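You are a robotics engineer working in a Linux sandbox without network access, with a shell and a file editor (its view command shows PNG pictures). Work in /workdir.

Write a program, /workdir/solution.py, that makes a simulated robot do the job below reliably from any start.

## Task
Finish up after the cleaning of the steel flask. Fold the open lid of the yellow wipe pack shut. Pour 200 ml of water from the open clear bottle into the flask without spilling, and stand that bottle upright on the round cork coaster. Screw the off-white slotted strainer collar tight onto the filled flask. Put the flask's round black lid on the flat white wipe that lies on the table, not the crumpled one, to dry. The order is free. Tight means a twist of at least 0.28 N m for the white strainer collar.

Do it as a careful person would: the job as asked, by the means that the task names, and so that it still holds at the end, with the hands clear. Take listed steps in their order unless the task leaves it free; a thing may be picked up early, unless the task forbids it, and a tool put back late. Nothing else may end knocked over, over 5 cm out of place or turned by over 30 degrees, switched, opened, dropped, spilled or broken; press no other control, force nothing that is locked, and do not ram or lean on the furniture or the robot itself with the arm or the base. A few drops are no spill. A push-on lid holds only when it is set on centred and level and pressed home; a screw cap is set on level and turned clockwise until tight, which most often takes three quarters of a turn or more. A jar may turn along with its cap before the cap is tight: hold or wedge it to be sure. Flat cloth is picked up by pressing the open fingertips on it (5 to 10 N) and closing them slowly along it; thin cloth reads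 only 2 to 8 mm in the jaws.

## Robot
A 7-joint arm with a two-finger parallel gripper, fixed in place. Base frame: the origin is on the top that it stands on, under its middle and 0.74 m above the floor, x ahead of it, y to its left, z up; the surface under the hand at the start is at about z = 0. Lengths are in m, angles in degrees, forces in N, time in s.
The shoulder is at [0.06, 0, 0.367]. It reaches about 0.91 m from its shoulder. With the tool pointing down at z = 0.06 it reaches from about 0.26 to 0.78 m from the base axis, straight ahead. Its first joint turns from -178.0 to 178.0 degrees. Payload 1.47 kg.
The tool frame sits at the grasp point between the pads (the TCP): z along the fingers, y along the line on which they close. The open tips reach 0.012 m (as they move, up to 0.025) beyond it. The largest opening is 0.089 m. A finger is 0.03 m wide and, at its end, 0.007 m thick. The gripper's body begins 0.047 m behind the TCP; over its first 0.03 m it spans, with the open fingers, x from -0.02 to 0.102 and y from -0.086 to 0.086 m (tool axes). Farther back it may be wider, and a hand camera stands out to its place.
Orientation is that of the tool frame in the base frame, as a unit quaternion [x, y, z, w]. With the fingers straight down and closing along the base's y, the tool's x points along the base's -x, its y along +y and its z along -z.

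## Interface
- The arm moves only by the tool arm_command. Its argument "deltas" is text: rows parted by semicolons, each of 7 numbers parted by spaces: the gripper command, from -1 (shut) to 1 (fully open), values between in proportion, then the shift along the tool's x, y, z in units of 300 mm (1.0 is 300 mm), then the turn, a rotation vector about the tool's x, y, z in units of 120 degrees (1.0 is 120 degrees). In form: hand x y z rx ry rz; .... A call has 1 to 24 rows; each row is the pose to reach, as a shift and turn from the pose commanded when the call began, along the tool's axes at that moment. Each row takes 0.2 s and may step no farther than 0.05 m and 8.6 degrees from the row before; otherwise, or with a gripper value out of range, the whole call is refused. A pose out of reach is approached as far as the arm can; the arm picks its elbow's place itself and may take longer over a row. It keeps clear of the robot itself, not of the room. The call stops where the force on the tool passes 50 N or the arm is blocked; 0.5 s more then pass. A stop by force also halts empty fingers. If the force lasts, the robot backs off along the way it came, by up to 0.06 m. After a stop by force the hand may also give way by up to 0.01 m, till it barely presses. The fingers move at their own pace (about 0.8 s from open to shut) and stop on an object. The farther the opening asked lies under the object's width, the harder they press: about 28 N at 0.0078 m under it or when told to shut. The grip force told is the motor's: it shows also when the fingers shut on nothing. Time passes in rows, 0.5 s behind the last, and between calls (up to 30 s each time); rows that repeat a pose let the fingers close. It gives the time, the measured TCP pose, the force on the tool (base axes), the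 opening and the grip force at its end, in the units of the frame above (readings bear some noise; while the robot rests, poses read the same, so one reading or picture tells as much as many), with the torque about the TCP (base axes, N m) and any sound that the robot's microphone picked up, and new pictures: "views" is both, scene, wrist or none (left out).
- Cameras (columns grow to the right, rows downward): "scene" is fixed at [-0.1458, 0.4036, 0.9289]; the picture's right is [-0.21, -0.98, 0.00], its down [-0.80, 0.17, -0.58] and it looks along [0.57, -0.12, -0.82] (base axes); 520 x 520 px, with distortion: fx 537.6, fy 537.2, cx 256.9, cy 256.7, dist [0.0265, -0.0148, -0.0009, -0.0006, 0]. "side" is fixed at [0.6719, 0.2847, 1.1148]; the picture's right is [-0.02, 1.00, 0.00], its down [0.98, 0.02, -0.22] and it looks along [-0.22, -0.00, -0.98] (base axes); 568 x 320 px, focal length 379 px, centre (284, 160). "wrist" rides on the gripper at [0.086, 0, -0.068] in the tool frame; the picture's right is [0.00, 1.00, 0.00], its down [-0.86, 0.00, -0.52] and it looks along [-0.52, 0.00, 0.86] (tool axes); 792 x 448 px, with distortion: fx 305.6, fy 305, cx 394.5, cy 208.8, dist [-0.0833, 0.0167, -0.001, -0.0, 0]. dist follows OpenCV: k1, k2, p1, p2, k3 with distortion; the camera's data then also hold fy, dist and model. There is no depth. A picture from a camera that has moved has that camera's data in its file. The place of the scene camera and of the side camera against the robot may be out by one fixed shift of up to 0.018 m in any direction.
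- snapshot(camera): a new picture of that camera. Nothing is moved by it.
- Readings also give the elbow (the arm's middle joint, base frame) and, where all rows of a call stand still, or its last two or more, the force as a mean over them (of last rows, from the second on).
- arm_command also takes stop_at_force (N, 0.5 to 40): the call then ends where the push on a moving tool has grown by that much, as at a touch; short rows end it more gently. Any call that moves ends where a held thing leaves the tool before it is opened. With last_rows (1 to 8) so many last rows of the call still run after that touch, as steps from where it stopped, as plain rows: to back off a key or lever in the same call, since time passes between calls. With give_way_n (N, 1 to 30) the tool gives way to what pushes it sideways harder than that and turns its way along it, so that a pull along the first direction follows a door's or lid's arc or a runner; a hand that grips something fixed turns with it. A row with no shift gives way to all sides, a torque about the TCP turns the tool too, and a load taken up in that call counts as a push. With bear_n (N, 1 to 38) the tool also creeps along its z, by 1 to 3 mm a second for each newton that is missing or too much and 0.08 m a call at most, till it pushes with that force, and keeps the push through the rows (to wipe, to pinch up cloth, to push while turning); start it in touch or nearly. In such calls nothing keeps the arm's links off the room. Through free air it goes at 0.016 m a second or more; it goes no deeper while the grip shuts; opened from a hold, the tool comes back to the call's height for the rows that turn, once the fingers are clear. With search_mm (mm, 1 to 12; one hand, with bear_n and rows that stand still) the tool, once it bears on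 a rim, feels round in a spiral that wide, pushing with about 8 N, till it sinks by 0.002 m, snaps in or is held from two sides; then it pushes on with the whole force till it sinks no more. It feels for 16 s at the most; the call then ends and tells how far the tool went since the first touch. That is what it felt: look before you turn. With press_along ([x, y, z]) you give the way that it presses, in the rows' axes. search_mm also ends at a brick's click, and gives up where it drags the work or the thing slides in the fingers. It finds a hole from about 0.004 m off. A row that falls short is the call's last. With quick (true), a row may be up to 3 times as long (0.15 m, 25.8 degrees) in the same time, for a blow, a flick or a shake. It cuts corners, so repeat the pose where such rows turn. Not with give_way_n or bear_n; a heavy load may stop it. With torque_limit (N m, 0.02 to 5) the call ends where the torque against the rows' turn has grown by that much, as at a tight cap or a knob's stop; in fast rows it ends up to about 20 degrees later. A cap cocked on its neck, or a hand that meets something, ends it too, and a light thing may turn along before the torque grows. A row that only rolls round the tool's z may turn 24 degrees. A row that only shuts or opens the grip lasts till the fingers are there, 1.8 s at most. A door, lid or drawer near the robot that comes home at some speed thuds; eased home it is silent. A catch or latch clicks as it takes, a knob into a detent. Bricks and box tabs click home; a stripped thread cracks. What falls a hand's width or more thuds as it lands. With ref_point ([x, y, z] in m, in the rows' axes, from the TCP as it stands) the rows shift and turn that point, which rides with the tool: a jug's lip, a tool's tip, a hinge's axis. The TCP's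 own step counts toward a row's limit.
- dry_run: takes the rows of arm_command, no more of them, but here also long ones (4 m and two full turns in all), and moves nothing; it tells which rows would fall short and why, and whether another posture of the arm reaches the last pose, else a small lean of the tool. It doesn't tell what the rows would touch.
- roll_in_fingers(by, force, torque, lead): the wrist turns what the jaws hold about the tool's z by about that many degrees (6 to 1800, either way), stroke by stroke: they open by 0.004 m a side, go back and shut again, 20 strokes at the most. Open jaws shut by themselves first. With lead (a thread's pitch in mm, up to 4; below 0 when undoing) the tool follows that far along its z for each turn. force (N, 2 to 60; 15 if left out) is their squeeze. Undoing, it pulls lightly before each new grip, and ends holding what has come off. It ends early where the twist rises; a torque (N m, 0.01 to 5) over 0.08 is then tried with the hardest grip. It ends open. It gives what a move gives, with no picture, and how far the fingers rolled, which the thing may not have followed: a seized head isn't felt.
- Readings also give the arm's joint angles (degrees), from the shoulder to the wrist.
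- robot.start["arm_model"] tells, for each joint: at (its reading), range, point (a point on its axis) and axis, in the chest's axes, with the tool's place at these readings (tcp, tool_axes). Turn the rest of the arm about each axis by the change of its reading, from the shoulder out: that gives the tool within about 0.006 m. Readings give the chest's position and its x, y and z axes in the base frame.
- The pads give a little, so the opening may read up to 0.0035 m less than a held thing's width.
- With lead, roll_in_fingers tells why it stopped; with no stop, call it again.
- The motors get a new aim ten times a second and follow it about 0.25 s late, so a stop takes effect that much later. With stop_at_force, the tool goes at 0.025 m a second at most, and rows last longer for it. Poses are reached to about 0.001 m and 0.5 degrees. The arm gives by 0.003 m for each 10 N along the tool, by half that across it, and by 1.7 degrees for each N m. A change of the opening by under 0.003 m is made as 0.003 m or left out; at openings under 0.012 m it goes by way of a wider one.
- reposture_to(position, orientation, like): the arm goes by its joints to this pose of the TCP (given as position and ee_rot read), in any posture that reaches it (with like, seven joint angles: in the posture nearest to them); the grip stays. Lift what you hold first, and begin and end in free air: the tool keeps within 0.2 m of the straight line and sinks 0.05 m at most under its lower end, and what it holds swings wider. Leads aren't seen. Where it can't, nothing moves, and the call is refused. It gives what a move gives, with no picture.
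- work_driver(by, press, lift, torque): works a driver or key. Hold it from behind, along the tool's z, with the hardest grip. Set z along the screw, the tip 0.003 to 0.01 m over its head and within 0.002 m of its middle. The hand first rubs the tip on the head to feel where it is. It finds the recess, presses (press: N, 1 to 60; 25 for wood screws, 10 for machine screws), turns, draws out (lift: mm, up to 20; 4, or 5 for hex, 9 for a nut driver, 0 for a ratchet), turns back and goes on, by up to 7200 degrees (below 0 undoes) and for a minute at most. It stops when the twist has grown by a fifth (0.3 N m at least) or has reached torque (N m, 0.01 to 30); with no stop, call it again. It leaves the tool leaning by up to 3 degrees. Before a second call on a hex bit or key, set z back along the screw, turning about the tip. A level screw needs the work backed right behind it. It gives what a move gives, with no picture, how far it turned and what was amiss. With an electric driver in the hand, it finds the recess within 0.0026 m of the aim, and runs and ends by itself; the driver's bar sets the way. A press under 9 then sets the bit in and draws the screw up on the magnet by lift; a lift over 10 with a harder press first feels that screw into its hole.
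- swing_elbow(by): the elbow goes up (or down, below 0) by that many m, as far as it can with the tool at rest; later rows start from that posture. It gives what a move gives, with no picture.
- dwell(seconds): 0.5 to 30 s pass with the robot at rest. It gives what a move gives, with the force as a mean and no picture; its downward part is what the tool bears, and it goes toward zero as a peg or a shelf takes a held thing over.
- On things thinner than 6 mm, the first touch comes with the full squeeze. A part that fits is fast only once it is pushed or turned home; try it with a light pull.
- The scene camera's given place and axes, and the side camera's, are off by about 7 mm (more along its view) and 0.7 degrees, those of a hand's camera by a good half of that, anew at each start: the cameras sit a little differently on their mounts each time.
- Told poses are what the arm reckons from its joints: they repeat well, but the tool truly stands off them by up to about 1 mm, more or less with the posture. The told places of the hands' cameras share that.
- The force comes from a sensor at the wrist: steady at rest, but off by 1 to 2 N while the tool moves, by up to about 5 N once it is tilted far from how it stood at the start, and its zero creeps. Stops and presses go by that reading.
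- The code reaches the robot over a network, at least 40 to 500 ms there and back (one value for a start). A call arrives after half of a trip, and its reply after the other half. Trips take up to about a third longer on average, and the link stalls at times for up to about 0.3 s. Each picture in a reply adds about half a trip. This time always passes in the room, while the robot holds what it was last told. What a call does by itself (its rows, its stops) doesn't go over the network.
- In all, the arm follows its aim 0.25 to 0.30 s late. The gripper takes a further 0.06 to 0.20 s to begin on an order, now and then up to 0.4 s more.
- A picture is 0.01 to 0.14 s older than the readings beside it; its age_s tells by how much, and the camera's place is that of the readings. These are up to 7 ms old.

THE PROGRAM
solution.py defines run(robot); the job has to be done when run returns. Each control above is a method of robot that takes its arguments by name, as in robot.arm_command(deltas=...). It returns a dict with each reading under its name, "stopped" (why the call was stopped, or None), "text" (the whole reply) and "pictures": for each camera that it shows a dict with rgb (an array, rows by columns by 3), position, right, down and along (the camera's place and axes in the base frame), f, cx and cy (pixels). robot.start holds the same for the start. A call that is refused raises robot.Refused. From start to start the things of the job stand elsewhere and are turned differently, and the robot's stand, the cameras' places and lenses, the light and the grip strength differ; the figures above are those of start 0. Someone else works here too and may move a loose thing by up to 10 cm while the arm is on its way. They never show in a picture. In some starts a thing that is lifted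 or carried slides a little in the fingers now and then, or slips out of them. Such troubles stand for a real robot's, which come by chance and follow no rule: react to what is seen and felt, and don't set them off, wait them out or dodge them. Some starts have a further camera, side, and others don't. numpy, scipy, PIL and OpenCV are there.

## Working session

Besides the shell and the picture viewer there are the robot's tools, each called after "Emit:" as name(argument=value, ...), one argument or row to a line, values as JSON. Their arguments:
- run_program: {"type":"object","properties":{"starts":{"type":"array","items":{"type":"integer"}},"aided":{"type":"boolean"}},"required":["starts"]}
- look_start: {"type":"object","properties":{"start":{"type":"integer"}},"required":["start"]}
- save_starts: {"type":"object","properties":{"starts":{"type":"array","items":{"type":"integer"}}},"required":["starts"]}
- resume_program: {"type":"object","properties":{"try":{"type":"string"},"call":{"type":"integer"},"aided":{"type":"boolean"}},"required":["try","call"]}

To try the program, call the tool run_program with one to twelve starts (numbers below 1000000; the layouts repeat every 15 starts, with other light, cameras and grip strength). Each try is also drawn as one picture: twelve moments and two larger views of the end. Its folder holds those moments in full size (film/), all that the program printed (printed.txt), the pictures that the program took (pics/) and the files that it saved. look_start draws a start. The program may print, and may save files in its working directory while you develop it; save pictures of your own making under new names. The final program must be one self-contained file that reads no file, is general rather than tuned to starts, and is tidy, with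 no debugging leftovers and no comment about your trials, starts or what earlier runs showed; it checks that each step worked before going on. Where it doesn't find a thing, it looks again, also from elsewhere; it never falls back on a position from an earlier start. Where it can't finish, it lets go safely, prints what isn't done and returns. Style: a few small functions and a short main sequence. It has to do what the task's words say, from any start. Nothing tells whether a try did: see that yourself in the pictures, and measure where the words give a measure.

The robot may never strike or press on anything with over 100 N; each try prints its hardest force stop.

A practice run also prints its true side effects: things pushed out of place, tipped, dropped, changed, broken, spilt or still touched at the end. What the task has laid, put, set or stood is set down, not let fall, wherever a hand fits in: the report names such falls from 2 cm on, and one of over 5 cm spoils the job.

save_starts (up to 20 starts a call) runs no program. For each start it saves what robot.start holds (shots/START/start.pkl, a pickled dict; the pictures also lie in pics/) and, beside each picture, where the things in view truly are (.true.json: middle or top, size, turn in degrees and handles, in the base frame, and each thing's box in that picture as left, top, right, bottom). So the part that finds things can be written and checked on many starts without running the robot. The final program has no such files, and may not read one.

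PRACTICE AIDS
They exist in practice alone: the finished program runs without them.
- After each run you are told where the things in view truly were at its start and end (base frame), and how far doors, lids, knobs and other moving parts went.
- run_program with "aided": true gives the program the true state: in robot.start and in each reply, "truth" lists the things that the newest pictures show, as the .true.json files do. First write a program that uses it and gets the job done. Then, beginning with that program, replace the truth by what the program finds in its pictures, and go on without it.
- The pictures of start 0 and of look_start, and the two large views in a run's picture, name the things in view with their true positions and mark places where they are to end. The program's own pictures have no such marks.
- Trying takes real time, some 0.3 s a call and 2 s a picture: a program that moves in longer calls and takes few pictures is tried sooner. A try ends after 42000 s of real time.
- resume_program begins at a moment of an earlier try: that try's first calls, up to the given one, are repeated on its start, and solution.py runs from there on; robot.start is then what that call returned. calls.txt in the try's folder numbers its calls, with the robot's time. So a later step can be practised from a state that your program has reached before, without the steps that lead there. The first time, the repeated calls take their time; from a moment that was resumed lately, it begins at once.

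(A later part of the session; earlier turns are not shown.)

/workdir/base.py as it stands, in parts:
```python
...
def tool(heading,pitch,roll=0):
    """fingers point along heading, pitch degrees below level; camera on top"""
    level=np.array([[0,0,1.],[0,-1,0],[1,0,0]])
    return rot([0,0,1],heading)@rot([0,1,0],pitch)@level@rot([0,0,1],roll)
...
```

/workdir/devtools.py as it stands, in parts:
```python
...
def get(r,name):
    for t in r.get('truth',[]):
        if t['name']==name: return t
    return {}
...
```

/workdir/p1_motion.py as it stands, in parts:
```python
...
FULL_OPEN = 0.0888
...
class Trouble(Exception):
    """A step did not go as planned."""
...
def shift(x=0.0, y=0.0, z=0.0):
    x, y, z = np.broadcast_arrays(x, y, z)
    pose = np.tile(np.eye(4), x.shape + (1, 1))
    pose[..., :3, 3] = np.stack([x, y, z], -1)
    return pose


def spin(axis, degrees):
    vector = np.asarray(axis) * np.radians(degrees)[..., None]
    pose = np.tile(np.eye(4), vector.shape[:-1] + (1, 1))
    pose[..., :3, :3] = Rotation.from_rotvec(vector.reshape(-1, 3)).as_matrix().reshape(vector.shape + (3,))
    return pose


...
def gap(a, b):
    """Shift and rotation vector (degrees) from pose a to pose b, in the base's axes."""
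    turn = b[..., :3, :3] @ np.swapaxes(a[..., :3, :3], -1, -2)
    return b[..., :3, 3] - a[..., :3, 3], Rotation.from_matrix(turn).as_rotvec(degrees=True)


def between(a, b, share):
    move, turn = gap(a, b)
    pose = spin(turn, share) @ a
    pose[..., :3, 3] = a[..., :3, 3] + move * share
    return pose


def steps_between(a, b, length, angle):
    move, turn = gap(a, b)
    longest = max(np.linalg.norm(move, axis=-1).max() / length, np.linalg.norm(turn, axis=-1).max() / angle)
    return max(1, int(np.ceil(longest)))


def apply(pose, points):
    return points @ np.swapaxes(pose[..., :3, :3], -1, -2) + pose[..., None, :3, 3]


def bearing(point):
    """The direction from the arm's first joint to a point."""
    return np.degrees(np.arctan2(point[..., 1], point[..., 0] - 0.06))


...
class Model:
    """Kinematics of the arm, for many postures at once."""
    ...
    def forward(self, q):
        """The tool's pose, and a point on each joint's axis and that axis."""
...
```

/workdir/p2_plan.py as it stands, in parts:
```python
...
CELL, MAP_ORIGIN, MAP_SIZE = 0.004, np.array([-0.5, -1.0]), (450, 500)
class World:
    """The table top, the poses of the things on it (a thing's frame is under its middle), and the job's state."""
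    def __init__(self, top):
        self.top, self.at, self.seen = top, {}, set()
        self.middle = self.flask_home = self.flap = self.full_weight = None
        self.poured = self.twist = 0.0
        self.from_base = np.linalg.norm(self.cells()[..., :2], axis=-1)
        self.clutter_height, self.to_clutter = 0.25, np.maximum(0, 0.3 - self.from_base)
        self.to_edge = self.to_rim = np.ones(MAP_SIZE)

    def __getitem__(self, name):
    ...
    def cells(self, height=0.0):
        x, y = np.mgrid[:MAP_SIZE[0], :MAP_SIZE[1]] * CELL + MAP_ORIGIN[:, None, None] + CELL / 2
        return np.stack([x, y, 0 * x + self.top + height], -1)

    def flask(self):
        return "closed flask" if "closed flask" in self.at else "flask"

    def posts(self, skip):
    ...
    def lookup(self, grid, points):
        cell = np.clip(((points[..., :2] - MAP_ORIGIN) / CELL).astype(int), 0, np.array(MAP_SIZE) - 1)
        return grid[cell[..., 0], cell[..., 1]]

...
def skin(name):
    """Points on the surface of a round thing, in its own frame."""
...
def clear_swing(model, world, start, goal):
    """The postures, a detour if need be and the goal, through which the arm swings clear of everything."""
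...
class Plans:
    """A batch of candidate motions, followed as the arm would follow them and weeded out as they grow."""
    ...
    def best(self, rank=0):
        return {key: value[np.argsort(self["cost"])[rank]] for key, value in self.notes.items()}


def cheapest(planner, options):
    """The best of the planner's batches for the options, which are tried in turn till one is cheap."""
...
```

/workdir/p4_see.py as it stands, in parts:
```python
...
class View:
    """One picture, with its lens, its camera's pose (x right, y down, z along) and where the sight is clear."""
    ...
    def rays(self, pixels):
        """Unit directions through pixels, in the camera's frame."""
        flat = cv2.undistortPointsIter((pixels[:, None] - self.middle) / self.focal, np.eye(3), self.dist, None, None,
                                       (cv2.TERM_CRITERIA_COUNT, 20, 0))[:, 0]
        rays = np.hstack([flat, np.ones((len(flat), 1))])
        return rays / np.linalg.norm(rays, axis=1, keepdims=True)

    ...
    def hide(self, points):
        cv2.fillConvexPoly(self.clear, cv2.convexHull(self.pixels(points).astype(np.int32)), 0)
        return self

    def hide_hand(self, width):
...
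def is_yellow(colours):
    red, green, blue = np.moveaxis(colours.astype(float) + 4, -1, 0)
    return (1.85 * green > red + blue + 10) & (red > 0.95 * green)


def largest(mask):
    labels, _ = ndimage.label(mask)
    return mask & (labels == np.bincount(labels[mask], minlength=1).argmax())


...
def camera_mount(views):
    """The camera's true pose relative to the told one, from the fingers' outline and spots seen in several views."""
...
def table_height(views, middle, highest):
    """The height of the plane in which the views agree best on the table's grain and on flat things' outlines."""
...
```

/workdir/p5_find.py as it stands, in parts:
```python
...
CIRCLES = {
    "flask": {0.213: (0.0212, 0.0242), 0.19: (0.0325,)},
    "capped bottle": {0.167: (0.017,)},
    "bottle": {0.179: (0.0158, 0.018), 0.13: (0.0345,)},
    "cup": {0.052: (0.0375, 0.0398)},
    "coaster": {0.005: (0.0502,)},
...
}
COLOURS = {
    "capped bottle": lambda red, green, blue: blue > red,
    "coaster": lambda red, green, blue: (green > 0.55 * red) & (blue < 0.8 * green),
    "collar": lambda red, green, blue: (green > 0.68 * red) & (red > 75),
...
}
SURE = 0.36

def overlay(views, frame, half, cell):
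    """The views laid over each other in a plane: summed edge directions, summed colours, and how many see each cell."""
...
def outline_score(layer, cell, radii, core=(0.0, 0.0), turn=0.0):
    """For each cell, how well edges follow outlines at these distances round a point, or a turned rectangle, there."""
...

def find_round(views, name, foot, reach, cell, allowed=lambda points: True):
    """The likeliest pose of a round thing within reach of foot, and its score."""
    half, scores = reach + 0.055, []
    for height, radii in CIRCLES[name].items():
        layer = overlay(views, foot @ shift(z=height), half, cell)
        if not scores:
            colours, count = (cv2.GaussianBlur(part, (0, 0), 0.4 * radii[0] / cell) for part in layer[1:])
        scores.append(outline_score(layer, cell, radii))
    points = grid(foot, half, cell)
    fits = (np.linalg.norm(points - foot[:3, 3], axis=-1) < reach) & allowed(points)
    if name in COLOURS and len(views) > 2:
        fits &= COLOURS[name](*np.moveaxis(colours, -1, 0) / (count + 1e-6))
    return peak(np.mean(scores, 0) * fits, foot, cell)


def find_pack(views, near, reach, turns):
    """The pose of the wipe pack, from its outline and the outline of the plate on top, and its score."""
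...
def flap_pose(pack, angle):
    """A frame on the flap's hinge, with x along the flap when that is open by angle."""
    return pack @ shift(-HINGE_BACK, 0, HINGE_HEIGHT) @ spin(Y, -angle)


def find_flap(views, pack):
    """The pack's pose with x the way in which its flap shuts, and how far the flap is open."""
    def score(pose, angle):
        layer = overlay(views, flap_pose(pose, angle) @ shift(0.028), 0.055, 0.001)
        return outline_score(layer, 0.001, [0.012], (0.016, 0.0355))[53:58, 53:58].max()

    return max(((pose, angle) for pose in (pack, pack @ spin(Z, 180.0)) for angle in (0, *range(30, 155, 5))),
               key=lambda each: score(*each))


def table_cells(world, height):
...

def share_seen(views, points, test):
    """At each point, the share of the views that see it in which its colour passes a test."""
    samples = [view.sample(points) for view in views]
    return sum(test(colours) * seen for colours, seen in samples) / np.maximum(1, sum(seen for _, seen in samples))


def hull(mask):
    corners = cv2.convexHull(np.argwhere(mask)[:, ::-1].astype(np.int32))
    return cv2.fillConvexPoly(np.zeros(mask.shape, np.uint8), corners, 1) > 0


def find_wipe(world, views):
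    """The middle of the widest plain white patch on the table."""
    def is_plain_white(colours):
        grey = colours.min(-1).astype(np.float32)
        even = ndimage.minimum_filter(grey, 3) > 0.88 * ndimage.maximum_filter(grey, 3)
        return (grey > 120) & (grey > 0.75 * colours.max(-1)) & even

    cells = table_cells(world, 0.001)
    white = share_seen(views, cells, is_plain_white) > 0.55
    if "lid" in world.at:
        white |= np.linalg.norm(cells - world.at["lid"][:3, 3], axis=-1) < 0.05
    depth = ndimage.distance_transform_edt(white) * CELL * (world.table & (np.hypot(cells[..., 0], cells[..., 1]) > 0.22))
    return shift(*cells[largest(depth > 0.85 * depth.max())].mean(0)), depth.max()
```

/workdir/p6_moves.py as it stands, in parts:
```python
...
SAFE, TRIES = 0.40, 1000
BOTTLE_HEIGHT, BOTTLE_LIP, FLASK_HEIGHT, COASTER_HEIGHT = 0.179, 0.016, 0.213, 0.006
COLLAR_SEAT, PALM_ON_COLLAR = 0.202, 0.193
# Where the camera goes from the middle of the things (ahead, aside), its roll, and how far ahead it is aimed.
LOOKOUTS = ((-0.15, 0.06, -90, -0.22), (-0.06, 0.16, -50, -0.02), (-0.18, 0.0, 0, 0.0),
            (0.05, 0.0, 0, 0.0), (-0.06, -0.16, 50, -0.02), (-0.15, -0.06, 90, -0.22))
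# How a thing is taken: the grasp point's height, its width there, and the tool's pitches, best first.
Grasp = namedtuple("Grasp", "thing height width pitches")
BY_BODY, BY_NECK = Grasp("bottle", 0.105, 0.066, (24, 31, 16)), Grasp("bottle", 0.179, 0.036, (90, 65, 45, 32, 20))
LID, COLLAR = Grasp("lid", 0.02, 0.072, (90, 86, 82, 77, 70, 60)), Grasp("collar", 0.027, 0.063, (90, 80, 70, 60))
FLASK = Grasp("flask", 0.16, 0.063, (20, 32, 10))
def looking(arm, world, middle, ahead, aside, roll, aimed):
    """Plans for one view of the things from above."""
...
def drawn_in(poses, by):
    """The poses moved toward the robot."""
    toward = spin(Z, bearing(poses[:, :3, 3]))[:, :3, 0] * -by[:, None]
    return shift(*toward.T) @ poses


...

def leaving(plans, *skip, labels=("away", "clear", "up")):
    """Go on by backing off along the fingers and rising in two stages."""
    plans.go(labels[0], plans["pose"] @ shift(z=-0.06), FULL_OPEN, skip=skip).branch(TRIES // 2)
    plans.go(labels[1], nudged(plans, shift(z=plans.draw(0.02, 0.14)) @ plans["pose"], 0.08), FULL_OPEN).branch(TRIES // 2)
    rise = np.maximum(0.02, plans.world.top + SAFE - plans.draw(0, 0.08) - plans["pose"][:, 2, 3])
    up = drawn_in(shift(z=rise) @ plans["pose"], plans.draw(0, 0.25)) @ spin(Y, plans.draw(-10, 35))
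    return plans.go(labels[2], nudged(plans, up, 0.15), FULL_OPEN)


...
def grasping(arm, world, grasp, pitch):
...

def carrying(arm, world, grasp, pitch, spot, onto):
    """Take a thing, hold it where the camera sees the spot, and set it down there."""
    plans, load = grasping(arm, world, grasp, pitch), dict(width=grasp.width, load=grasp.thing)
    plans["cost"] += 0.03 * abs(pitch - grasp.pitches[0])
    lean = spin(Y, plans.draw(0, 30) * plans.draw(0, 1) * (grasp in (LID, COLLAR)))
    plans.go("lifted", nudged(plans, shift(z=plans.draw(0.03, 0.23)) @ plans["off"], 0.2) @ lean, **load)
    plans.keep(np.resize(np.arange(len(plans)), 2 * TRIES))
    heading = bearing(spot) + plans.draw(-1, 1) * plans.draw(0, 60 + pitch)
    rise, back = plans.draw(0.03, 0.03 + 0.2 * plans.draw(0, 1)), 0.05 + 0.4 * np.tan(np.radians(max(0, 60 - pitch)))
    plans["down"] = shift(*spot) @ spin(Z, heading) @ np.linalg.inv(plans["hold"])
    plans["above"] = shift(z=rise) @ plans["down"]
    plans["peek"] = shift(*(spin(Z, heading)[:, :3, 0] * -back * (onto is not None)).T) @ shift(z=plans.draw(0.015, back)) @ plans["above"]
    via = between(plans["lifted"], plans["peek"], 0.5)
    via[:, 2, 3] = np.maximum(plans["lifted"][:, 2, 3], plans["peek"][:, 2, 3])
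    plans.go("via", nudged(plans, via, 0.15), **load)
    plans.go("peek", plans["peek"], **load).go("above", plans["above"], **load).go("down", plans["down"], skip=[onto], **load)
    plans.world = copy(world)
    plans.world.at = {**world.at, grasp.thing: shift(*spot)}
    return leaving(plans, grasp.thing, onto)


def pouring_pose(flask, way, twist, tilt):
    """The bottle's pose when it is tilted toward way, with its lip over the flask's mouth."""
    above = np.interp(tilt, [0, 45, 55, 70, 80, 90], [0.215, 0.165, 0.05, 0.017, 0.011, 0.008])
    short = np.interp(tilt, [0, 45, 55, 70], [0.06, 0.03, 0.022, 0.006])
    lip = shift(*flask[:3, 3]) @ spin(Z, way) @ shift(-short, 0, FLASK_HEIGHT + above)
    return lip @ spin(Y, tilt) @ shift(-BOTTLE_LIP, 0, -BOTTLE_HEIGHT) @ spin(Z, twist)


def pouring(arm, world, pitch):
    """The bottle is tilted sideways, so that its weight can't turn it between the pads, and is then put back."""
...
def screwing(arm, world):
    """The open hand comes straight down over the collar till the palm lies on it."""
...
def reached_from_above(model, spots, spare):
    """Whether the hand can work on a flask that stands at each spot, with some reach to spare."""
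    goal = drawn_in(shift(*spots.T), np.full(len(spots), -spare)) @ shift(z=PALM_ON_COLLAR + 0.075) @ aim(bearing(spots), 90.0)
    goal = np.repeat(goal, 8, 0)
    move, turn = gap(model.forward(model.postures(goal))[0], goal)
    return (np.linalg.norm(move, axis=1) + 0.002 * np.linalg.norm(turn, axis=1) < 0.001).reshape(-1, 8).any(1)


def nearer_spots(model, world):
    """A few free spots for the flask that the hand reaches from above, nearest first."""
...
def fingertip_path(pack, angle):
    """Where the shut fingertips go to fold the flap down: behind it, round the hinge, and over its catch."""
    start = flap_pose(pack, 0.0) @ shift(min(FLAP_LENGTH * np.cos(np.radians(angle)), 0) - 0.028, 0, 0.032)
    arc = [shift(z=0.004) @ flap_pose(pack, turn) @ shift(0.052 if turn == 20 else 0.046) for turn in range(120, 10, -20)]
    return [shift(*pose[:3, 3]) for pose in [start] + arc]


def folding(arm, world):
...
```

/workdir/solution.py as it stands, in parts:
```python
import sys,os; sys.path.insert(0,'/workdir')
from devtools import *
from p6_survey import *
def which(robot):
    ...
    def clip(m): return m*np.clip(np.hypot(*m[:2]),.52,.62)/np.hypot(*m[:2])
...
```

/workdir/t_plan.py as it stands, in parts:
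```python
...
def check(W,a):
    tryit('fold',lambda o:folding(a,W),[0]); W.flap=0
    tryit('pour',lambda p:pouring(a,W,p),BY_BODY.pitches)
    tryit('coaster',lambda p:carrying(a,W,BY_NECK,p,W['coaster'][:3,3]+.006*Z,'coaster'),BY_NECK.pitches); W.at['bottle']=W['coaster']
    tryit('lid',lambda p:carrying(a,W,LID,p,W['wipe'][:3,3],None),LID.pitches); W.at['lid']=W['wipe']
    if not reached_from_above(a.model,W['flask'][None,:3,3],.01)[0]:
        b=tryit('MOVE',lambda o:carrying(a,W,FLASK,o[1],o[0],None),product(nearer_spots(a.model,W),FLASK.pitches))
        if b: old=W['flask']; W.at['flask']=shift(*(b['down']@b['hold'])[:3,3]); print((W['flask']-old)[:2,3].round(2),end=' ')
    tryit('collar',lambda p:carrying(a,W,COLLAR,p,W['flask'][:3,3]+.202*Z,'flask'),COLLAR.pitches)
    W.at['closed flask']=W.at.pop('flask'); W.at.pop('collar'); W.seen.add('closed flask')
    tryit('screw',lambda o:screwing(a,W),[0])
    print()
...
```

```bash
cd /workdir
cat > p3_arm.py <<'E'
from p2_plan import *
# ---------------------------------------------------------------- driving the robot

class Arm:
    """Moves the tool to poses in the base frame and keeps the newest readings."""

    def __init__(self, robot):
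        self.robot, self.model, self.mount = robot, Model(robot.start), np.eye(4)
        self.opening, self.sounds = FULL_OPEN, ""
        self.held_width, self.trail = 0.0, []
        self.read(robot.start)

    def read(self, reply):
        self.reply, self.width = reply, reply["width"]
        self.pose = shift(*reply["position"])
        self.pose[:3, :3] = Rotation.from_quat(reply["ee_rot"]).as_matrix()
        self.q = np.radians(reply["joint angles"])
        self.force = np.array(reply.get("mean force", reply["contact_force"]))
        self.torque = np.array(reply["wrist_torque"])
        self.sounds += str(reply.get("heard"))

    def call(self, control, **arguments):
        try:
            self.read(getattr(self.robot, control)(**arguments))
        except self.robot.Refused as refusal:
            raise Trouble(f"{control} was refused") from refusal

    def send(self, poses, **options):
        """Run one row for each pose; tells whether nothing stopped them."""
        hand, rows = 2 * self.opening / FULL_OPEN - 1, []
        for pose in poses:
            move, turn = gap(np.eye(4), np.linalg.inv(self.pose) @ pose)
            rows.append(" ".join(f"{value:.6f}" for value in (hand, *move / 0.3, *turn / 120)))
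        self.call("arm_command", deltas="; ".join(rows), **options)
        return not self.reply["stopped"]

    def follow(self, poses, **options):
        """Go through any number of closely spaced poses; tells whether the tool got to the end."""
        for part in np.array_split(poses, -(-len(poses) // 24)):
            if not self.send(part, **options) or np.linalg.norm(gap(self.pose, part[-1])[0]) > 0.008:
                return False
        return True

    def move(self, goal, pace=1.0, **options):
        """Go straight to goal, easing in and out; tells whether the tool got there."""
        start, rows = self.pose, steps_between(self.pose, goal, 0.028 * pace, 4.8 * pace) + 1
        legs = -(-rows // 23)
        ease = (1 - np.cos(np.linspace(0, np.pi, -(-rows // legs) + 1)[1:])) / 2
        return all(self.follow([between(start, goal, (leg + share) / legs) for share in ease], **options) for leg in range(legs))

    def go(self, *goals, pace=1.0, **options):
        """Go through goals; it is trouble if the arm is held up or loses what it holds."""
        for goal in goals:
            self.trail.append(self.pose)
            arrived = self.move(goal, pace, **options)
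            if self.width < self.held_width - 0.006:
                raise Trouble("the thing slipped out of the fingers")
            if not arrived:
                raise Trouble(self.reply["stopped"] or "the arm fell short of its goal")

    def grip(self, opening):
        self.opening, self.held_width, self.trail = opening, 0.0, []
        self.send([self.pose] * 3)

    def rest(self, seconds):
        """The mean force on the resting tool."""
        self.call("dwell", seconds=seconds)
        return self.force

    def swing(self, goal):
        """Go to a posture on a straight line in the joints, in short legs."""
        for q in np.linspace(self.q, goal, int(np.abs(goal - self.q).max() / 1.2) + 2)[1:]:
            pose = self.model.forward(q[None])[0][0]
            self.call("reposture_to", position=pose[:3, 3].tolist(), like=np.degrees(q).tolist(),
                      orientation=Rotation.from_matrix(pose[:3, :3]).as_quat().tolist())

    def begin(self, world, plans):
        """Take up the first posture of the cheapest plan to which there is a clear swing, and give that plan."""
        for rank in np.resize(np.unique(np.geomspace(1, len(plans), 15).astype(int)) - 1, 15):
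            plan = plans.best(rank)
            with suppress(Trouble):
                for q in clear_swing(self.model, world, self.q, plan["first_q"]):
                    self.swing(q)
                return plan
        raise Trouble("found no way into a working posture")

    def view(self):
        self.rest(0.5)
        return View(self.robot.snapshot(camera="wrist")["pictures"]["wrist"], self.mount).hide_hand(self.width)
E
python3 - <<'E'
s=open('p5_find.py').read()
s=s.replace('''    "flask": {0.213''','''    "closed flask": {0.237: (0.0295,), 0.22: (0.0322,)},
    "flask": {0.213''')
s=s.replace('''COLOURS = {
''','''COLOURS = {
    "closed flask": lambda red, green, blue: (green > 0.68 * red) & (red > 75),
''')
a=s.index('def find_flap('); b=s.index('def share_seen(')
s=s[:a]+'''def find_flap(views, pack):
    """The pack's pose with x the way in which its open flap shuts, and how far that is open."""
    def score(pose, angle):
        layer = overlay(views, flap_pose(pose, angle) @ shift(0.028), 0.055, 0.001)
        return outline_score(layer, 0.001, [0.012], (0.016, 0.0355))[53:58, 53:58].max()

    return max(product((pack, pack @ spin(Z, 180.0)), range(30, 155, 5)), key=lambda each: score(*each))


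'''+s[b:]
a=s.index('def find_wipe(')
s=s[:a]+'''def seek_pack(world, views):
    yellow = cv2.GaussianBlur(share_seen(views, world.cells(0.03), is_yellow) * (world.to_rim > 0), (0, 0), 14)
    near = shift(*world.cells()[np.unravel_index(yellow.argmax(), MAP_SIZE)])
    pack, score = find_pack(views, find_pack(views, near, 0.09, np.arange(0, 180, 3.0))[0], 0.006, np.arange(-2, 2.1, 0.5))
    if score > SURE:
        if "pack" not in world.at:
            pack, world.flap = find_flap(views, pack)
        elif pack[:3, 0] @ world.at["pack"][:3, 0] < 0:
            pack = pack @ spin(Z, 180.0)
        world.note("pack", pack)


def seek_round(world, views, name):
    """Look for a round thing where it was thought to be, and then all over the table."""
    def allowed(points):
        free = world.lookup(world.to_rim, points) > 0
        for other in world.seen & set(CIRCLES):
            if {name, other} != {"bottle", "coaster"}:
                free &= np.linalg.norm((points - world.at[other][:3, 3])[..., :2], axis=-1) > 0.05
        return free

    for near, reach in [(world.at.get(name), 0.012), (shift(*0.9 * world.middle[:2], world.top), 0.65)]:
        if near is not None:
            pose, score = find_round(views, name, near, reach, 0.002, allowed)
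            if score > SURE:
                return world.note(name, find_round(views, name, pose, 0.005, 0.0007)[0])


def seek_wipe(world, views):
    """The flat wipe is the widest plain white patch on the table."""
    def is_plain_white(colours):
        grey = colours.min(-1).astype(np.float32)
        even = ndimage.minimum_filter(grey, 3) > 0.88 * ndimage.maximum_filter(grey, 3)
        return (grey > 120) & (grey > 0.75 * colours.max(-1)) & even

    white = (share_seen(views, world.cells(0.001), is_plain_white) > 0.55) & (world.to_rim > 0) & (world.from_base > 0.22)
    if "lid" in world.seen and (white & world.around("lid", 0.055)).sum() > 0.25 * world.around("lid", 0.055).sum():
        white |= world.around("lid", 0.046)
    depth = ndimage.distance_transform_edt(white) * CELL
    if depth.max() > 0.038:
        world.note("wipe", shift(*world.cells()[largest(depth > 0.85 * depth.max())].mean(0)))
        world.wipe = ndimage.distance_transform_edt(~largest(depth > 0.02)) * CELL < 0.045


def seek_all(world, views):
    """Find the table's top, the things on it that are not seen yet, and whatever else lies about."""
    table = hull(largest(ndimage.binary_opening(share_seen(views, world.cells(), is_table) > 0.6, iterations=3)))
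    world.to_rim = ndimage.distance_transform_edt(table) * CELL
    world.to_edge = ndimage.distance_transform_edt(hull(table | (world.from_base < 0.3))) * CELL
    if "pack" not in world.seen:
        seek_pack(world, views)
    for name in CIRCLES:
        if name not in world.seen and world.may_show(name):
            seek_round(world, views, name)
        if name in world.seen and name not in ("coaster", "lid"):
            for view in views:
                view.hide(apply(world.at[name], skin(name)))
    if "wipe" not in world.seen:
        seek_wipe(world, views)
    clutter = ndimage.binary_opening(table & (share_seen(views, world.cells(), is_table) == 0)) & ~world.wipe
    for name in world.seen & set(CIRCLES):
        clutter &= ~world.around(name, 0.065 if name == "coaster" else 0.05)
    if "pack" in world.seen:
        clutter &= (np.abs(apply(np.linalg.inv(world.at["pack"]), world.cells())[..., :2]) > (0.075, 0.122)).any(-1)
    world.clutter_height, world.to_clutter = 0.035, ndimage.distance_transform_edt(~clutter) * CELL


def first_guess(scene, top):
    """Roughly where the things are: between the yellow pack and the middle of the scene camera's picture."""
    yellow = np.argwhere(largest(ndimage.binary_opening(is_yellow(scene.rgb), iterations=2)))[:, ::-1]
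    pixel = (yellow.mean(0) + scene.middle) / 2 if len(yellow) else scene.middle
    ray = scene.pose[:3, :3] @ scene.rays(pixel[None])[0]
    return scene.pose[:3, 3] + ray * (top - scene.pose[2, 3]) / ray[2]
'''
open('p5_find.py','w').write(s)
s=open('p2_plan.py').read()
s=s.replace('''        self.to_edge = self.to_rim = np.ones(MAP_SIZE)
''','''        self.to_edge, self.to_rim, self.wipe = np.ones(MAP_SIZE), np.ones(MAP_SIZE), np.zeros(MAP_SIZE, bool)
''')
s=s.replace('''    def flask(self):
        return "closed flask" if "closed flask" in self.at else "flask"
''','''    def around(self, name, radius):
        return np.linalg.norm((self.cells() - self.at[name][:3, 3])[..., :2], axis=-1) < radius

    def note(self, name, pose):
        """Take note of a thing; the flask is there either closed or apart from its collar."""
        self.at[name] = pose
        self.seen.add(name)
        for other in {"closed flask": ["flask", "collar"], "flask": ["closed flask"]}.get(name, []):
            self.at.pop(other, None)
            self.seen.discard(other)

    def may_show(self, name):
        return name in self.at if name == "closed flask" else not (name in ("flask", "collar") and "closed flask" in self.seen)

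    def flask(self):
        return "closed flask" if "closed flask" in self.at else "flask"
''')
open('p2_plan.py','w').write(s)
E
cat > p7_job.py <<'E'
from p6_moves import *
# ---------------------------------------------------------------- looking


def look_round(arm, world, turn=0.0):
    """Views of the things from all sides, with the whole round turned about the robot by turn."""
    reach = np.hypot(*world.middle[:2])
    middle, views = spin(Z, turn)[:3, :3] @ world.middle * np.clip(reach, 0.52, 0.62) / reach, []
    for lookout in LOOKOUTS:
        with suppress(Trouble):
            arm.go(arm.begin(world, looking(arm, world, middle, *lookout))["look"])
            views.append(arm.view())
    if len(views) < 3:
        raise Trouble("the arm can't get to where it sees the table")
    return views


def take_bearings(arm, world):
    """Learn how the hand's camera sits and how high the table is."""
    world.middle = first_guess(View(arm.robot.start["pictures"]["scene"]), world.top)
    views = look_round(arm, world)
    arm.mount = camera_mount(views)
    for view in views:
        view.pose = view.told @ arm.mount
    world.top = table_height(views, world.middle, world.top)


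def survey(arm, world):
    """Find everything anew, from other places too if something is missing."""
    world.seen = set()
    for turn in (0.0, 22.0, -22.0):
        seek_all(world, look_round(arm, world, turn))
        if world.seen >= {"pack", "bottle", "coaster", "lid", "wipe", world.flask()} and world.seen & {"collar", "closed flask"}:
            world.middle = np.mean([world.at[name][:3, 3] for name in world.seen], 0)
            break
    if world.flask_home is None and "flask" in world.seen:
        world.flask_home = world["flask"][:3, 3]


def confirm(view, world, name):
    """The small shift from where a thing was thought to be to where a close view shows it."""
    if name == "pack":
        pose, score = find_pack([view], world[name], 0.008, [0.0])
    else:
        pose, score = find_round([view], name, world[name], 0.008, 0.0008)
    if score < STILL_THERE:
        raise Trouble(f"the {name} is not where it was")
    return shift(*(pose - world[name])[:3, 3])


def slide_in_hand(view, name, pose):
    """The shift of a held thing from where it should be, by the place and size of its top ring."""
    found = [find_round([view], name, pose @ shift(z=rise), 0.012, 0.0005, rings=1) for rise in np.arange(-0.016, 0.0061, 0.001)]
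    seen, score = max(found, key=lambda each: each[1])
    if score < STILL_THERE:
        raise Trouble(f"the {name} has slid too far in the fingers")
    return shift(*(seen - pose)[:3, 3])


# ---------------------------------------------------------------- taking and setting down

def reach_for(arm, world, plans, name):
    """Begin the best plan, and come down to its goal as corrected by a close look; gives the plan and the correction."""
    plan = arm.begin(world, plans)
    arm.go(plan["over"], plan["before"])
    fix = confirm(arm.view(), world, name)
    arm.go(fix @ plan["goal"], stop_at_force=8)
    return plan, fix


def take(arm, grasp, height):
    """Shut the fingers on a thing and lift it off."""
    arm.grip(0.0)
    if abs(arm.width - grasp.width) > 0.007:
        raise Trouble(f"the fingers missed the {grasp.thing}")
    arm.held_width = arm.width
    arm.go(shift(z=height) @ arm.pose, pace=0.4)


def touch_down(arm, pose):
    """Lower the hand toward pose and a little beyond till it feels something; tells whether it did."""
    return not arm.move(shift(z=-0.015) @ pose, pace=0.12, stop_at_force=3)


def set_down(arm, pose):
    if not touch_down(arm, pose):
        raise Trouble("felt nothing to set the thing on")
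    arm.grip(FULL_OPEN)


def let_go(arm, world):
    """After trouble: take what is still held back the way it came, set it down, and draw the hand clear."""
    with suppress(Trouble):
        if arm.trail and 0 < arm.held_width < arm.width + 0.006:
            for pose in arm.trail[:0:-1]:
                arm.move(pose)
            touch_down(arm, arm.trail[0])
    arm.grip(FULL_OPEN)
    if arm.pose[2, 3] < world.top + 0.3:
        arm.move(arm.pose @ shift(z=-0.05), stop_at_force=15)
        with suppress(Trouble):
            plan = leaving(Plans(arm.model, world, np.tile(arm.q, (TRIES, 1))), back=0.0).best()
            arm.go(plan["clear"], plan["up"])


def carry(arm, world, grasp, spots, onto=None):
    """Carry a thing to the first of the spots that the arm reaches well; onto is the round thing that is there."""
    plans = cheapest(lambda option: carrying(arm, world, grasp, *option, onto), product(spots, grasp.pitches))
    plan, fix = reach_for(arm, world, plans, grasp.thing)
    take(arm, grasp, 0.03)
    arm.go(plan["lifted"], plan["via"], plan["peek"])
    fix = np.eye(4)
    if onto:
        view = arm.view()
        slide = slide_in_hand(view, "collar", arm.pose @ plan["hold"]) if grasp is COLLAR else np.eye(4)
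        view.hide(apply(slide @ arm.pose @ plan["hold"], skin(grasp.thing)))
        fix = confirm(view, world, onto) @ np.linalg.inv(slide)
    arm.go(fix @ plan["above"], fix @ shift(z=0.025) @ plan["down"])
    set_down(arm, fix @ plan["down"])
    world.note(grasp.thing, shift(*plan["spot"]))
    arm.go(arm.pose @ shift(z=-0.06), plan["clear"], plan["up"])


# ---------------------------------------------------------------- the steps of the job

def fold_flap(arm, world):
    """Push the flap over with the shut fingertips, and press harder and harder till its catch clicks."""
    plan, fix = reach_for(arm, world, folding(arm, world), "pack")
    path = [fix @ tip @ plan["hand"] for tip in fingertip_path(world["pack"], world.flap)]
    arm.grip(0.0)
    arm.sounds = ""
    arm.go(*path, pace=0.5)
    touch_down(arm, shift(z=-0.015) @ path[-1])
    for push in (10, 18, 24, 30, 36):
        if "click" not in arm.sounds:
            arm.send([arm.pose] * 8, bear_n=push, press_along=(-arm.pose[2, :3]).tolist())
    if "click" in arm.sounds:
        world.flap = 0
    arm.move(path[-1], pace=0.5)
    arm.go(plan["away"])
    arm.grip(FULL_OPEN)
    arm.go(plan["clear"], plan["up"])


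def weigh(arm):
    """Grams of the bottle between the open fingers. Each move shifts the sensor's zero, so many readings are averaged."""
    def readings(count):
        return np.mean([arm.send([shift(z=0.002) @ arm.pose, arm.pose]) and arm.rest(0.5)[2] for _ in range(count)])

    standing, empty, weights = arm.pose, [readings(3)], []
    for _ in range(3):
        take(arm, BY_BODY, 0.012)
        weights.append(readings(6))
        set_down(arm, standing)
        arm.go(standing)
        empty.append(readings(3))
    weights = (np.convolve(empty, [0.5, 0.5], "valid") - weights) * 102
    return np.mean(weights[np.abs(weights - np.median(weights)) < 25])


def tip_bottle(arm, world, plan, weight, left):
    """Pour into the flask in one even stream till the bottle is down to the weight left, and put it back."""
    def pose(tilt):
        return fix @ pouring_pose(world["flask"], plan["way"], plan["twist"], tilt) @ np.linalg.inv(plan["hold"] @ slide)

    standing, fix, slide = arm.pose, np.eye(4), np.eye(4)
    first, last = np.interp([weight + 40, left], *np.transpose(WEIGHT_LEFT_AT_TILT))
    take(arm, BY_BODY, 0.03)
    arm.go(plan["lifted"], pose(0), pose(45))
    view, held = arm.view(), arm.pose @ plan["hold"]
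    slide = np.linalg.inv(held) @ slide_in_hand(view, "bottle", held) @ held
    fix = confirm(view.hide(apply(held @ slide, skin("bottle"))), world, "flask")
    arm.go(pose(55), pose(min(first, 70)), pose(first))
    arm.follow([pose(tilt) for tilt in np.linspace(first, last, int((last - first) / 0.4) + 2)[1:]])
    arm.rest(6.0)
    arm.go(*[pose(tilt) for tilt in (80, 70, 55, 45, 0) if tilt < last], plan["lifted"], shift(z=0.03) @ standing)
    set_down(arm, standing)
    arm.go(standing)


def pour(arm, world):
    """Weigh the bottle, pour, and weigh again; top up if the flask got too little."""
    plans = cheapest(lambda pitch: pouring(arm, world, pitch), BY_BODY.pitches)
    plan, _ = reach_for(arm, world, plans, "bottle")
    weight, excess = weigh(arm), 0.0
    world.full_weight = world.full_weight or weight
    for _ in range(3):
        if world.full_weight - weight < DOSE - 12:
            left = world.full_weight - DOSE - excess
            tip_bottle(arm, world, plan, weight - excess, left)
            weight = weigh(arm)
            excess = weight - left
    world.poured = world.full_weight - weight
    arm.go(arm.pose @ shift(z=-0.06), plan["clear"], plan["up"])


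def bottle_to_coaster(arm, world):
    carry(arm, world, BY_NECK, [world["coaster"][:3, 3] + COASTER_HEIGHT * Z], "coaster")


def lid_to_wipe(arm, world):
    carry(arm, world, LID, drawn_in(world["wipe"][None], np.array([0.008]))[:, :3, 3])


def fetch_flask(arm, world):
    carry(arm, world, FLASK._replace(thing=world.flask()), nearer_spots(arm.model, world))


def return_flask(arm, world):
    carry(arm, world, FLASK._replace(thing=world.flask()), [world.flask_home])


def seat_collar(arm, world):
    carry(arm, world, COLLAR, [world["flask"][:3, 3] + COLLAR_SEAT * Z], "flask")
    world.note("closed flask", world["flask"])


class Palm:
    """Presses the palm on the collar and turns it; the press keeps the flask from turning along."""

    def __init__(self, arm, world):
        self.arm, self.top = arm, world.top
        self.zero = arm.rest(1.0), arm.torque
        if not touch_down(arm, shift(z=-0.015) @ arm.pose):
            raise Trouble("the palm felt no collar")

    def press(self, load, turn=0.0, **options):
        """One step toward the load that also centres the press on the flask's foot; gives the twist."""
        arm = self.arm
        force, torque, height = arm.force - self.zero[0], arm.torque - self.zero[1], arm.pose[2, 3] - self.top
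        tipping = torque[:2] / height + (-force[1], force[0])
        rise = np.clip((force[2] - load) * 0.0007, -0.008, 0.008)
        step = 0.0002 * np.array([tipping[1], -tipping[0], 0]) + rise * (Z + 0.25 * spin(Z, bearing(arm.pose[:3, 3]))[:3, 0])
        rows = max(2, int(np.ceil(abs(turn) / 8)))
        shares = np.minimum(1, np.arange(1, rows + 3) / rows)
        self.stopped = not arm.send([shift(*step * share) @ arm.pose @ spin(Z, turn * share) for share in shares], **options)
        return arm.torque[2] - self.zero[1][2]

    def settle(self, load):
        for _ in range(12):
            self.press(load)
            if abs(self.arm.force[2] - self.zero[0][2] - load) < 1.5:
                return

    def lift(self):
        self.settle(0.0)
        self.arm.move(shift(z=0.012) @ self.arm.pose, pace=0.5)


def roll_wrist(arm, angle):
    """Roll the tool till the last joint stands at about this angle."""
    by = angle - np.degrees(arm.q[6])
    arm.send([arm.pose @ spin(Z, turn) for turn in np.linspace(0, by, int(abs(by) / 20) + 2)[1:]])


def run_down(arm, world):
    """One stroke of the wrist under a light press; tells whether the collar came to a stop."""
    roll_wrist(arm, -150)
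    palm, snug = Palm(arm, world), False
    palm.settle(18.0)
    while not snug and np.degrees(arm.q[6]) < 130:
        snug = palm.press(18.0, 24.0, torque_limit=0.1) > 0.13 or palm.stopped
    palm.lift()
    return snug


def tighten(arm, world):
    """Turn on in small steps under a hard press; gives the twist that the collar held."""
    roll_wrist(arm, 0)
    palm, twists = Palm(arm, world), []
    palm.settle(42.0)
    while len(twists) < 20 and min(twists[-2:], default=0) < TIGHT + 0.06:
        twists.append(palm.press(42.0, 2.0))
    palm.lift()
    return np.median(twists[-3:])


def screw_collar(arm, world):
    plan, _ = reach_for(arm, world, screwing(arm, world), "closed flask")
    for _ in range(4):
        if run_down(arm, world):
            break
    world.twist = tighten(arm, world)
    arm.go(plan["before"], plan["over"], plan["high"])


# ---------------------------------------------------------------- the job

def apart(world, name, point):
    return np.linalg.norm(world[name][:2, 3] - point[:2])


# What is to be done, how that is done, and how it is seen to be done.
STEPS = (
    ("fold the wipe pack's lid shut", fold_flap, lambda arm, world: world.flap == 0),
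    ("pour 200 ml into the flask", pour, lambda arm, world: world.poured >= DOSE - 12),
    ("stand the bottle on the coaster", bottle_to_coaster, lambda arm, world: apart(world, "bottle", world["coaster"][:3, 3]) < 0.013),
    ("put the black lid on the flat wipe", lid_to_wipe, lambda arm, world: apart(world, "lid", world["wipe"][:3, 3]) < 0.025),
    ("bring the flask within reach", fetch_flask,
     lambda arm, world: world.twist >= TIGHT or reached_from_above(arm.model, world[world.flask()][None, :3, 3], 0.01)[0]),
    ("set the collar on the flask", seat_collar, lambda arm, world: "closed flask" in world.seen),
    ("screw the collar tight", screw_collar, lambda arm, world: world.twist >= TIGHT),
    ("put the flask back", return_flask, lambda arm, world: apart(world, world.flask(), world.flask_home) < 0.04),
)


def steps_left(arm, world):
    def is_done(check):
        with suppress(Trouble):
            return check(arm, world)

    return [(what, do) for what, do, check in STEPS if not is_done(check)]


def run(robot):
    arm, tried = Arm(robot), []
    world = World(arm.pose[2, 3] - 0.42)
    try:
        take_bearings(arm, world)
        survey(arm, world)
        while todo := [step for step in steps_left(arm, world) if tried.count(step) < 4]:
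            what, do = todo[0]
            tried.append(todo[0])
            try:
                do(arm, world)
            except Trouble as trouble:
                print(f"Trouble ({what}): {trouble}")
                let_go(arm, world)
            survey(arm, world)
    except Trouble as trouble:
        print(f"Stopped: {trouble}")
    for what, _ in steps_left(arm, world):
        print(f"Not done: {what}")
E
python3 - <<'E'
s=open('/workdir/p5_find.py').read()
s=s.replace("SURE = 0.36","SURE, STILL_THERE = 0.36, 0.2")
s=s.replace("allowed=lambda points: True):","allowed=lambda points: True, rings=None):").replace("for height, radii in CIRCLES[name].items():","for height, radii in list(CIRCLES[name].items())[:rings]:")
open('/workdir/p5_find.py','w').write(s)
s=open('/workdir/p6_moves.py').read()
s=s.replace('''labels=("away", "clear", "up")):''','''labels=("away", "clear", "up"), back=0.06):''').replace('''plans["pose"] @ shift(z=-0.06), FULL_OPEN, skip=skip).branch''','''plans["pose"] @ shift(z=-back), FULL_OPEN, skip=skip).branch''')
s=s.replace("def carrying(arm, world, grasp, pitch, spot, onto):","def carrying(arm, world, grasp, spot, pitch, onto):")
s=s.replace('''    plans.world = copy(world)
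''','''    plans["spot"], plans.world = np.tile(spot, (len(plans), 1)), copy(world)
''')
s=s.replace('''COLLAR_SEAT, PALM_ON_COLLAR = 0.202, 0.193
''','''COLLAR_SEAT, PALM_ON_COLLAR = 0.202, 0.193
DOSE, TIGHT = 200.0, 0.29
# Grams that the bottle still weighs after it has poured at a tilt.
WEIGHT_LEFT_AT_TILT = ((66, 94), (120, 90), (184, 86), (253, 82), (322, 78), (383, 74), (424, 70), (452, 66), (471, 62))
''')
open('/workdir/p6_moves.py','w').write(s)
s=open('/workdir/t_plan.py').read()
s=s.replace("LID,p,W['wipe'][:3,3]","LID,W['wipe'][:3,3],p").replace("BY_NECK,p,W['coaster'][:3,3]+.006*Z","BY_NECK,W['coaster'][:3,3]+.006*Z,p").replace("FLASK,o[1],o[0]","FLASK,o[0],o[1]").replace("COLLAR,p,W['flask'][:3,3]+.202*Z","COLLAR,W['flask'][:3,3]+.202*Z,p")
open('/workdir/t_plan.py','w').write(s)
E
cat > build.py <<'E'
import sys,glob,re
parts=[re.sub(r'^from p\d_\w+ import \*\n','',open(f).read()) for f in sorted(glob.glob('/workdir/p[0-9]_*.py'))]
src='\n\n'.join(parts)
open('/workdir/core.py','w').write(src)
if len(sys.argv)>1: src+='\n\n'+open('/workdir/dev_hooks.py').read()+'\n'+'\n'.join(sys.argv[2:])+'\n'
open('/workdir/solution.py','w').write(src); print(len(src.splitlines()),'lines')
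E
cat > dev_hooks.py <<'E'
import time,pickle,traceback
np.set_printoptions(suppress=True,precision=3,linewidth=200)
LOG=open('log.txt','w'); ARM=[None]; CLOSE=[]; T0=time.time()
def log(*a):
    print('%5.0f'%(ARM[0].reply['t'] if ARM[0] else 0),'#%d'%N[0],*a,file=LOG,flush=True)
N=[0]
def wrap(name,after,owner=None):
    f=getattr(owner,name) if owner else globals()[name]
    def g(*a,**k):
        r=f(*a,**k); after(r,*a,**k); return r
    if owner: setattr(owner,name,g)
    else: globals()[name]=g
def _read(r,arm,reply):
    ARM[0]=arm; N[0]+=1
    if reply.get('heard') or (reply.get('stopped') and 'grew' not in reply['stopped'][:60]) or 'short' in reply.get('text',''): log('  reply',reply.get('heard'),reply.get('stopped'),'F',arm.force,'w',arm.width,'SHORT' if 'short' in reply.get('text','') else '')
wrap('read',_read,Arm)
def _view(r,arm): N[0]+=1; r.n=N[0]; r.tool=arm.pose
wrap('view',_view,Arm)
def _fr(r,views,name,foot,reach,cell,*a,**k):
    if not k.get('rings') and cell!=0.0007: log('  find',name,len(views),'reach',reach,'score %.2f'%r[1],r[0][:3,3],'d',((r[0]-foot)[:3,3]*1e3).round(1) if reach<.1 else '')
wrap('find_round',_fr)
wrap('find_pack',lambda r,views,near,reach,turns: log('  pack',len(views),'%.2f'%r[1],r[0][:3,3],((r[0]-near)[:3,3]*1e3).round(1)) if reach<.05 else 0)
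_confirm=confirm
def confirm(view,world,name):
    CLOSE.append(dict(kind='confirm',view=view,name=name,pose=world.at.get(name))); return _confirm(view,world,name)
_slide=slide_in_hand
def slide_in_hand(view,name,pose):
    CLOSE.append(dict(kind='slide',view=copy(view),name=name,pose=pose)); CLOSE[-1]['view'].clear=view.clear.copy()
    r=_slide(view,name,pose); log('  slide',name,(pose[:3,:3].T@r[:3,3]*1e3).round(1),'score %.2f'%find_round([view],name,r@pose,.002,.0005,rings=1)[1]); return r
wrap('take_bearings',lambda r,arm,w: (log('top %.4f'%w.top,'middle',w.middle,'mount',gap(np.eye(4),arm.mount)),pickle.dump(arm.mount,open('mount.pkl','wb'))))
def _seek(r,w,views):
    log('seen',{n:w.at[n][:2,3].round(4).tolist() for n in sorted(w.seen)},'flap',w.flap,'views',[v.n for v in views],'real %.0f'%(time.time()-T0))
    cv2.imwrite('map%04d.png'%N[0],np.uint8((w.to_rim>0)*100+(w.to_clutter==0)*155-w.wipe*50)[::-1,::-1])
wrap('seek_all',_seek)
wrap('weigh',lambda r,arm: log('WEIGHT %.1f'%r))
_tip=tip_bottle
def tip_bottle(arm,world,plan,weight,left):
    log('TIP from %.1f to %.1f tilt %.2f'%(weight,left,np.interp(left,*np.transpose(WEIGHT_LEFT_AT_TILT))),'twist %.0f'%plan['twist']); return _tip(arm,world,plan,weight,left)
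def _begin(r,arm,world,plans):
    if 'look' not in r: log('plan n',len(plans),'cost %.1f'%r['cost'],'pitch %.0f'%np.degrees(np.arcsin(-r['goal'][2,2].clip(-1,1))),'q',np.degrees(r['first_q']).round(),'real %.0f'%(time.time()-T0))
wrap('begin',_begin,Arm)
wrap('take',lambda r,arm,g,h: log('  took',g.thing,'w',arm.width) if h>.02 else 0)
wrap('touch_down',lambda r,arm,pose: log('  touch',r,'dz %.1f'%((arm.pose-pose)[2,3]*1e3),'z %.4f'%arm.pose[2,3],'F',arm.force))
wrap('press',lambda r,p,load,turn=0,**k: log('   press',load,turn,'j7 %.0f'%np.degrees(p.arm.q[6]),p.arm.pose[:3,3].round(4).tolist(),'F',(p.arm.force-p.zero[0]).round(1),'Tz %.2f'%r,'STOP' if p.stopped else ''),Palm)
wrap('tighten',lambda r,*a: log('TWIST %.2f'%r))
_letgo=let_go
def let_go(arm,world):
    log('TROUBLE',traceback.format_exc()[-900:]); _letgo(arm,world)
def _step(what,do):
    def g(arm,world):
        log('STEP',what); do(arm,world); g.w=world
        if do.__name__=='pour': print('poured %.0f of %.0f'%(world.poured,world.full_weight))
        if do.__name__=='screw_collar': print('twist %.2f'%world.twist)
    return g
STEPS=tuple((w,_step(w,d),c) for w,d,c in STEPS)
_run=run
def run(robot):
    try: _run(robot)
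    finally:
        log('END real %.0f'%(time.time()-T0))
        for c in CLOSE: c['view']=dict(vars(c['view']),clear=c['view'].clear>0)
        pickle.dump(CLOSE,open('close.pkl','wb'))
E
python3 build.py dev && cd v && python3 -c "
import sys; sys.path.insert(0,'..'); import solution" && cd .. && python3 -m pyflakes core.py 2>&1 | head
```

```text
1312 lines
python3.13: No module named pyflakes
```

Emit:
run_program(
  starts=[45],
)

```text
start 45: the program ran to its end; ended at 1987 s after 1041 calls; force stops 2, the hardest at 108 N; side effects: none; picture: runs/025_start45/film.png
truly, at the start (base frame, m): wipe pack lid middle [0.571, 0.49, 0.075], turned to 115.0 degrees (shut 0.0, open 150.0); water bottle middle [0.62, 0.131, 0.09], turned 135.0 degrees; steel flask middle [0.519, 0.188, 0.107], turned -4.0 degrees; coaster middle [0.198, 0.331, 0.003], turned 127.0 degrees; black flask lid middle [0.686, 0.304, 0.013], turned 135.0 degrees; folded wipe middle [0.769, 0.155, 0.001], its own corners [[0.769, 0.065, 0.0], [0.677, 0.202, 0.0], [0.734, 0.228, 0.0], [0.77, 0.072, 0.001]], 63% lying open; blue bottle cap middle [0.428, 0.123, 0.159], turned 135.0 degrees
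truly, at the end (base frame, m): wipe pack lid middle [0.57, 0.484, 0.064], turned to 150.0 degrees (shut 0.0, open 150.0); water bottle middle [0.198, 0.333, 0.096], turned -139.0 degrees; steel flask middle [0.53, 0.179, 0.107], turned 1.0 degrees; coaster middle [0.198, 0.331, 0.003], turned 127.0 degrees; black flask lid middle [0.754, 0.154, 0.013], turned 76.0 degrees; folded wipe middle [0.771, 0.154, 0.0], its own corners [[0.772, 0.063, 0.0], [0.679, 0.199, 0.0], [0.735, 0.226, 0.0], [0.773, 0.071, 0.001]], 63% lying open; blue bottle cap middle [0.428, 0.123, 0.159], turned 135.0 degrees; white strainer collar middle [0.53, 0.179, 0.214], turned -51.0 degrees; frosted bottle middle [0.428, 0.123, 0.082], turned 135.0 degrees; steel cup middle [0.363, 0.394, 0.026], turned 135.0 degrees
truly, parts that move: wipe pack lid turns from 0 (shut) to 150 (open) degrees: 115 at the start, 115 to 150 on the way, 150 at the end; flat remote power key slides from 0 (shut) to 1 (open) mm: -0 at the start, -0 to -0 on the way, -0 at the end; flat remote number three key slides from 0 (shut) to 1 (open) mm: -0 at the start, -0 to -0 on the way, -0 at the end; flat remote number six key slides from 0 (shut) to 1 (open) mm: -0 at the start, -0 to -0 on the way, -0 at the end; flat remote number nine key slides from 0 (shut) to 1 (open) mm: -0 at the start, -0 to -0 on the way, -0 at the end; flat remote brighter key slides from 0 (shut) to 1 (open) mm: -0 at the start, -0 to -0 on the way, -0 at the end; flat remote channel up key slides from 0 (shut) to 1 (open) mm: -0 at the start, -0 to -0 on the way, -0 at the end; flat remote channel down key slides from 0 (shut) to 1 (open) mm: -0 at the start, -0 to -0 on the way, -0 at the end
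Trouble (fold the wipe pack's lid shut): the arm fell short of its goal
Trouble (fold the wipe pack's lid shut): the arm fell short of its goal
Trouble (fold the wipe pack's lid shut): the arm fell short of its goal
poured 203 of 361
twist 0.08
twist 0.36
Not done: fold the wipe pack's lid shut
```

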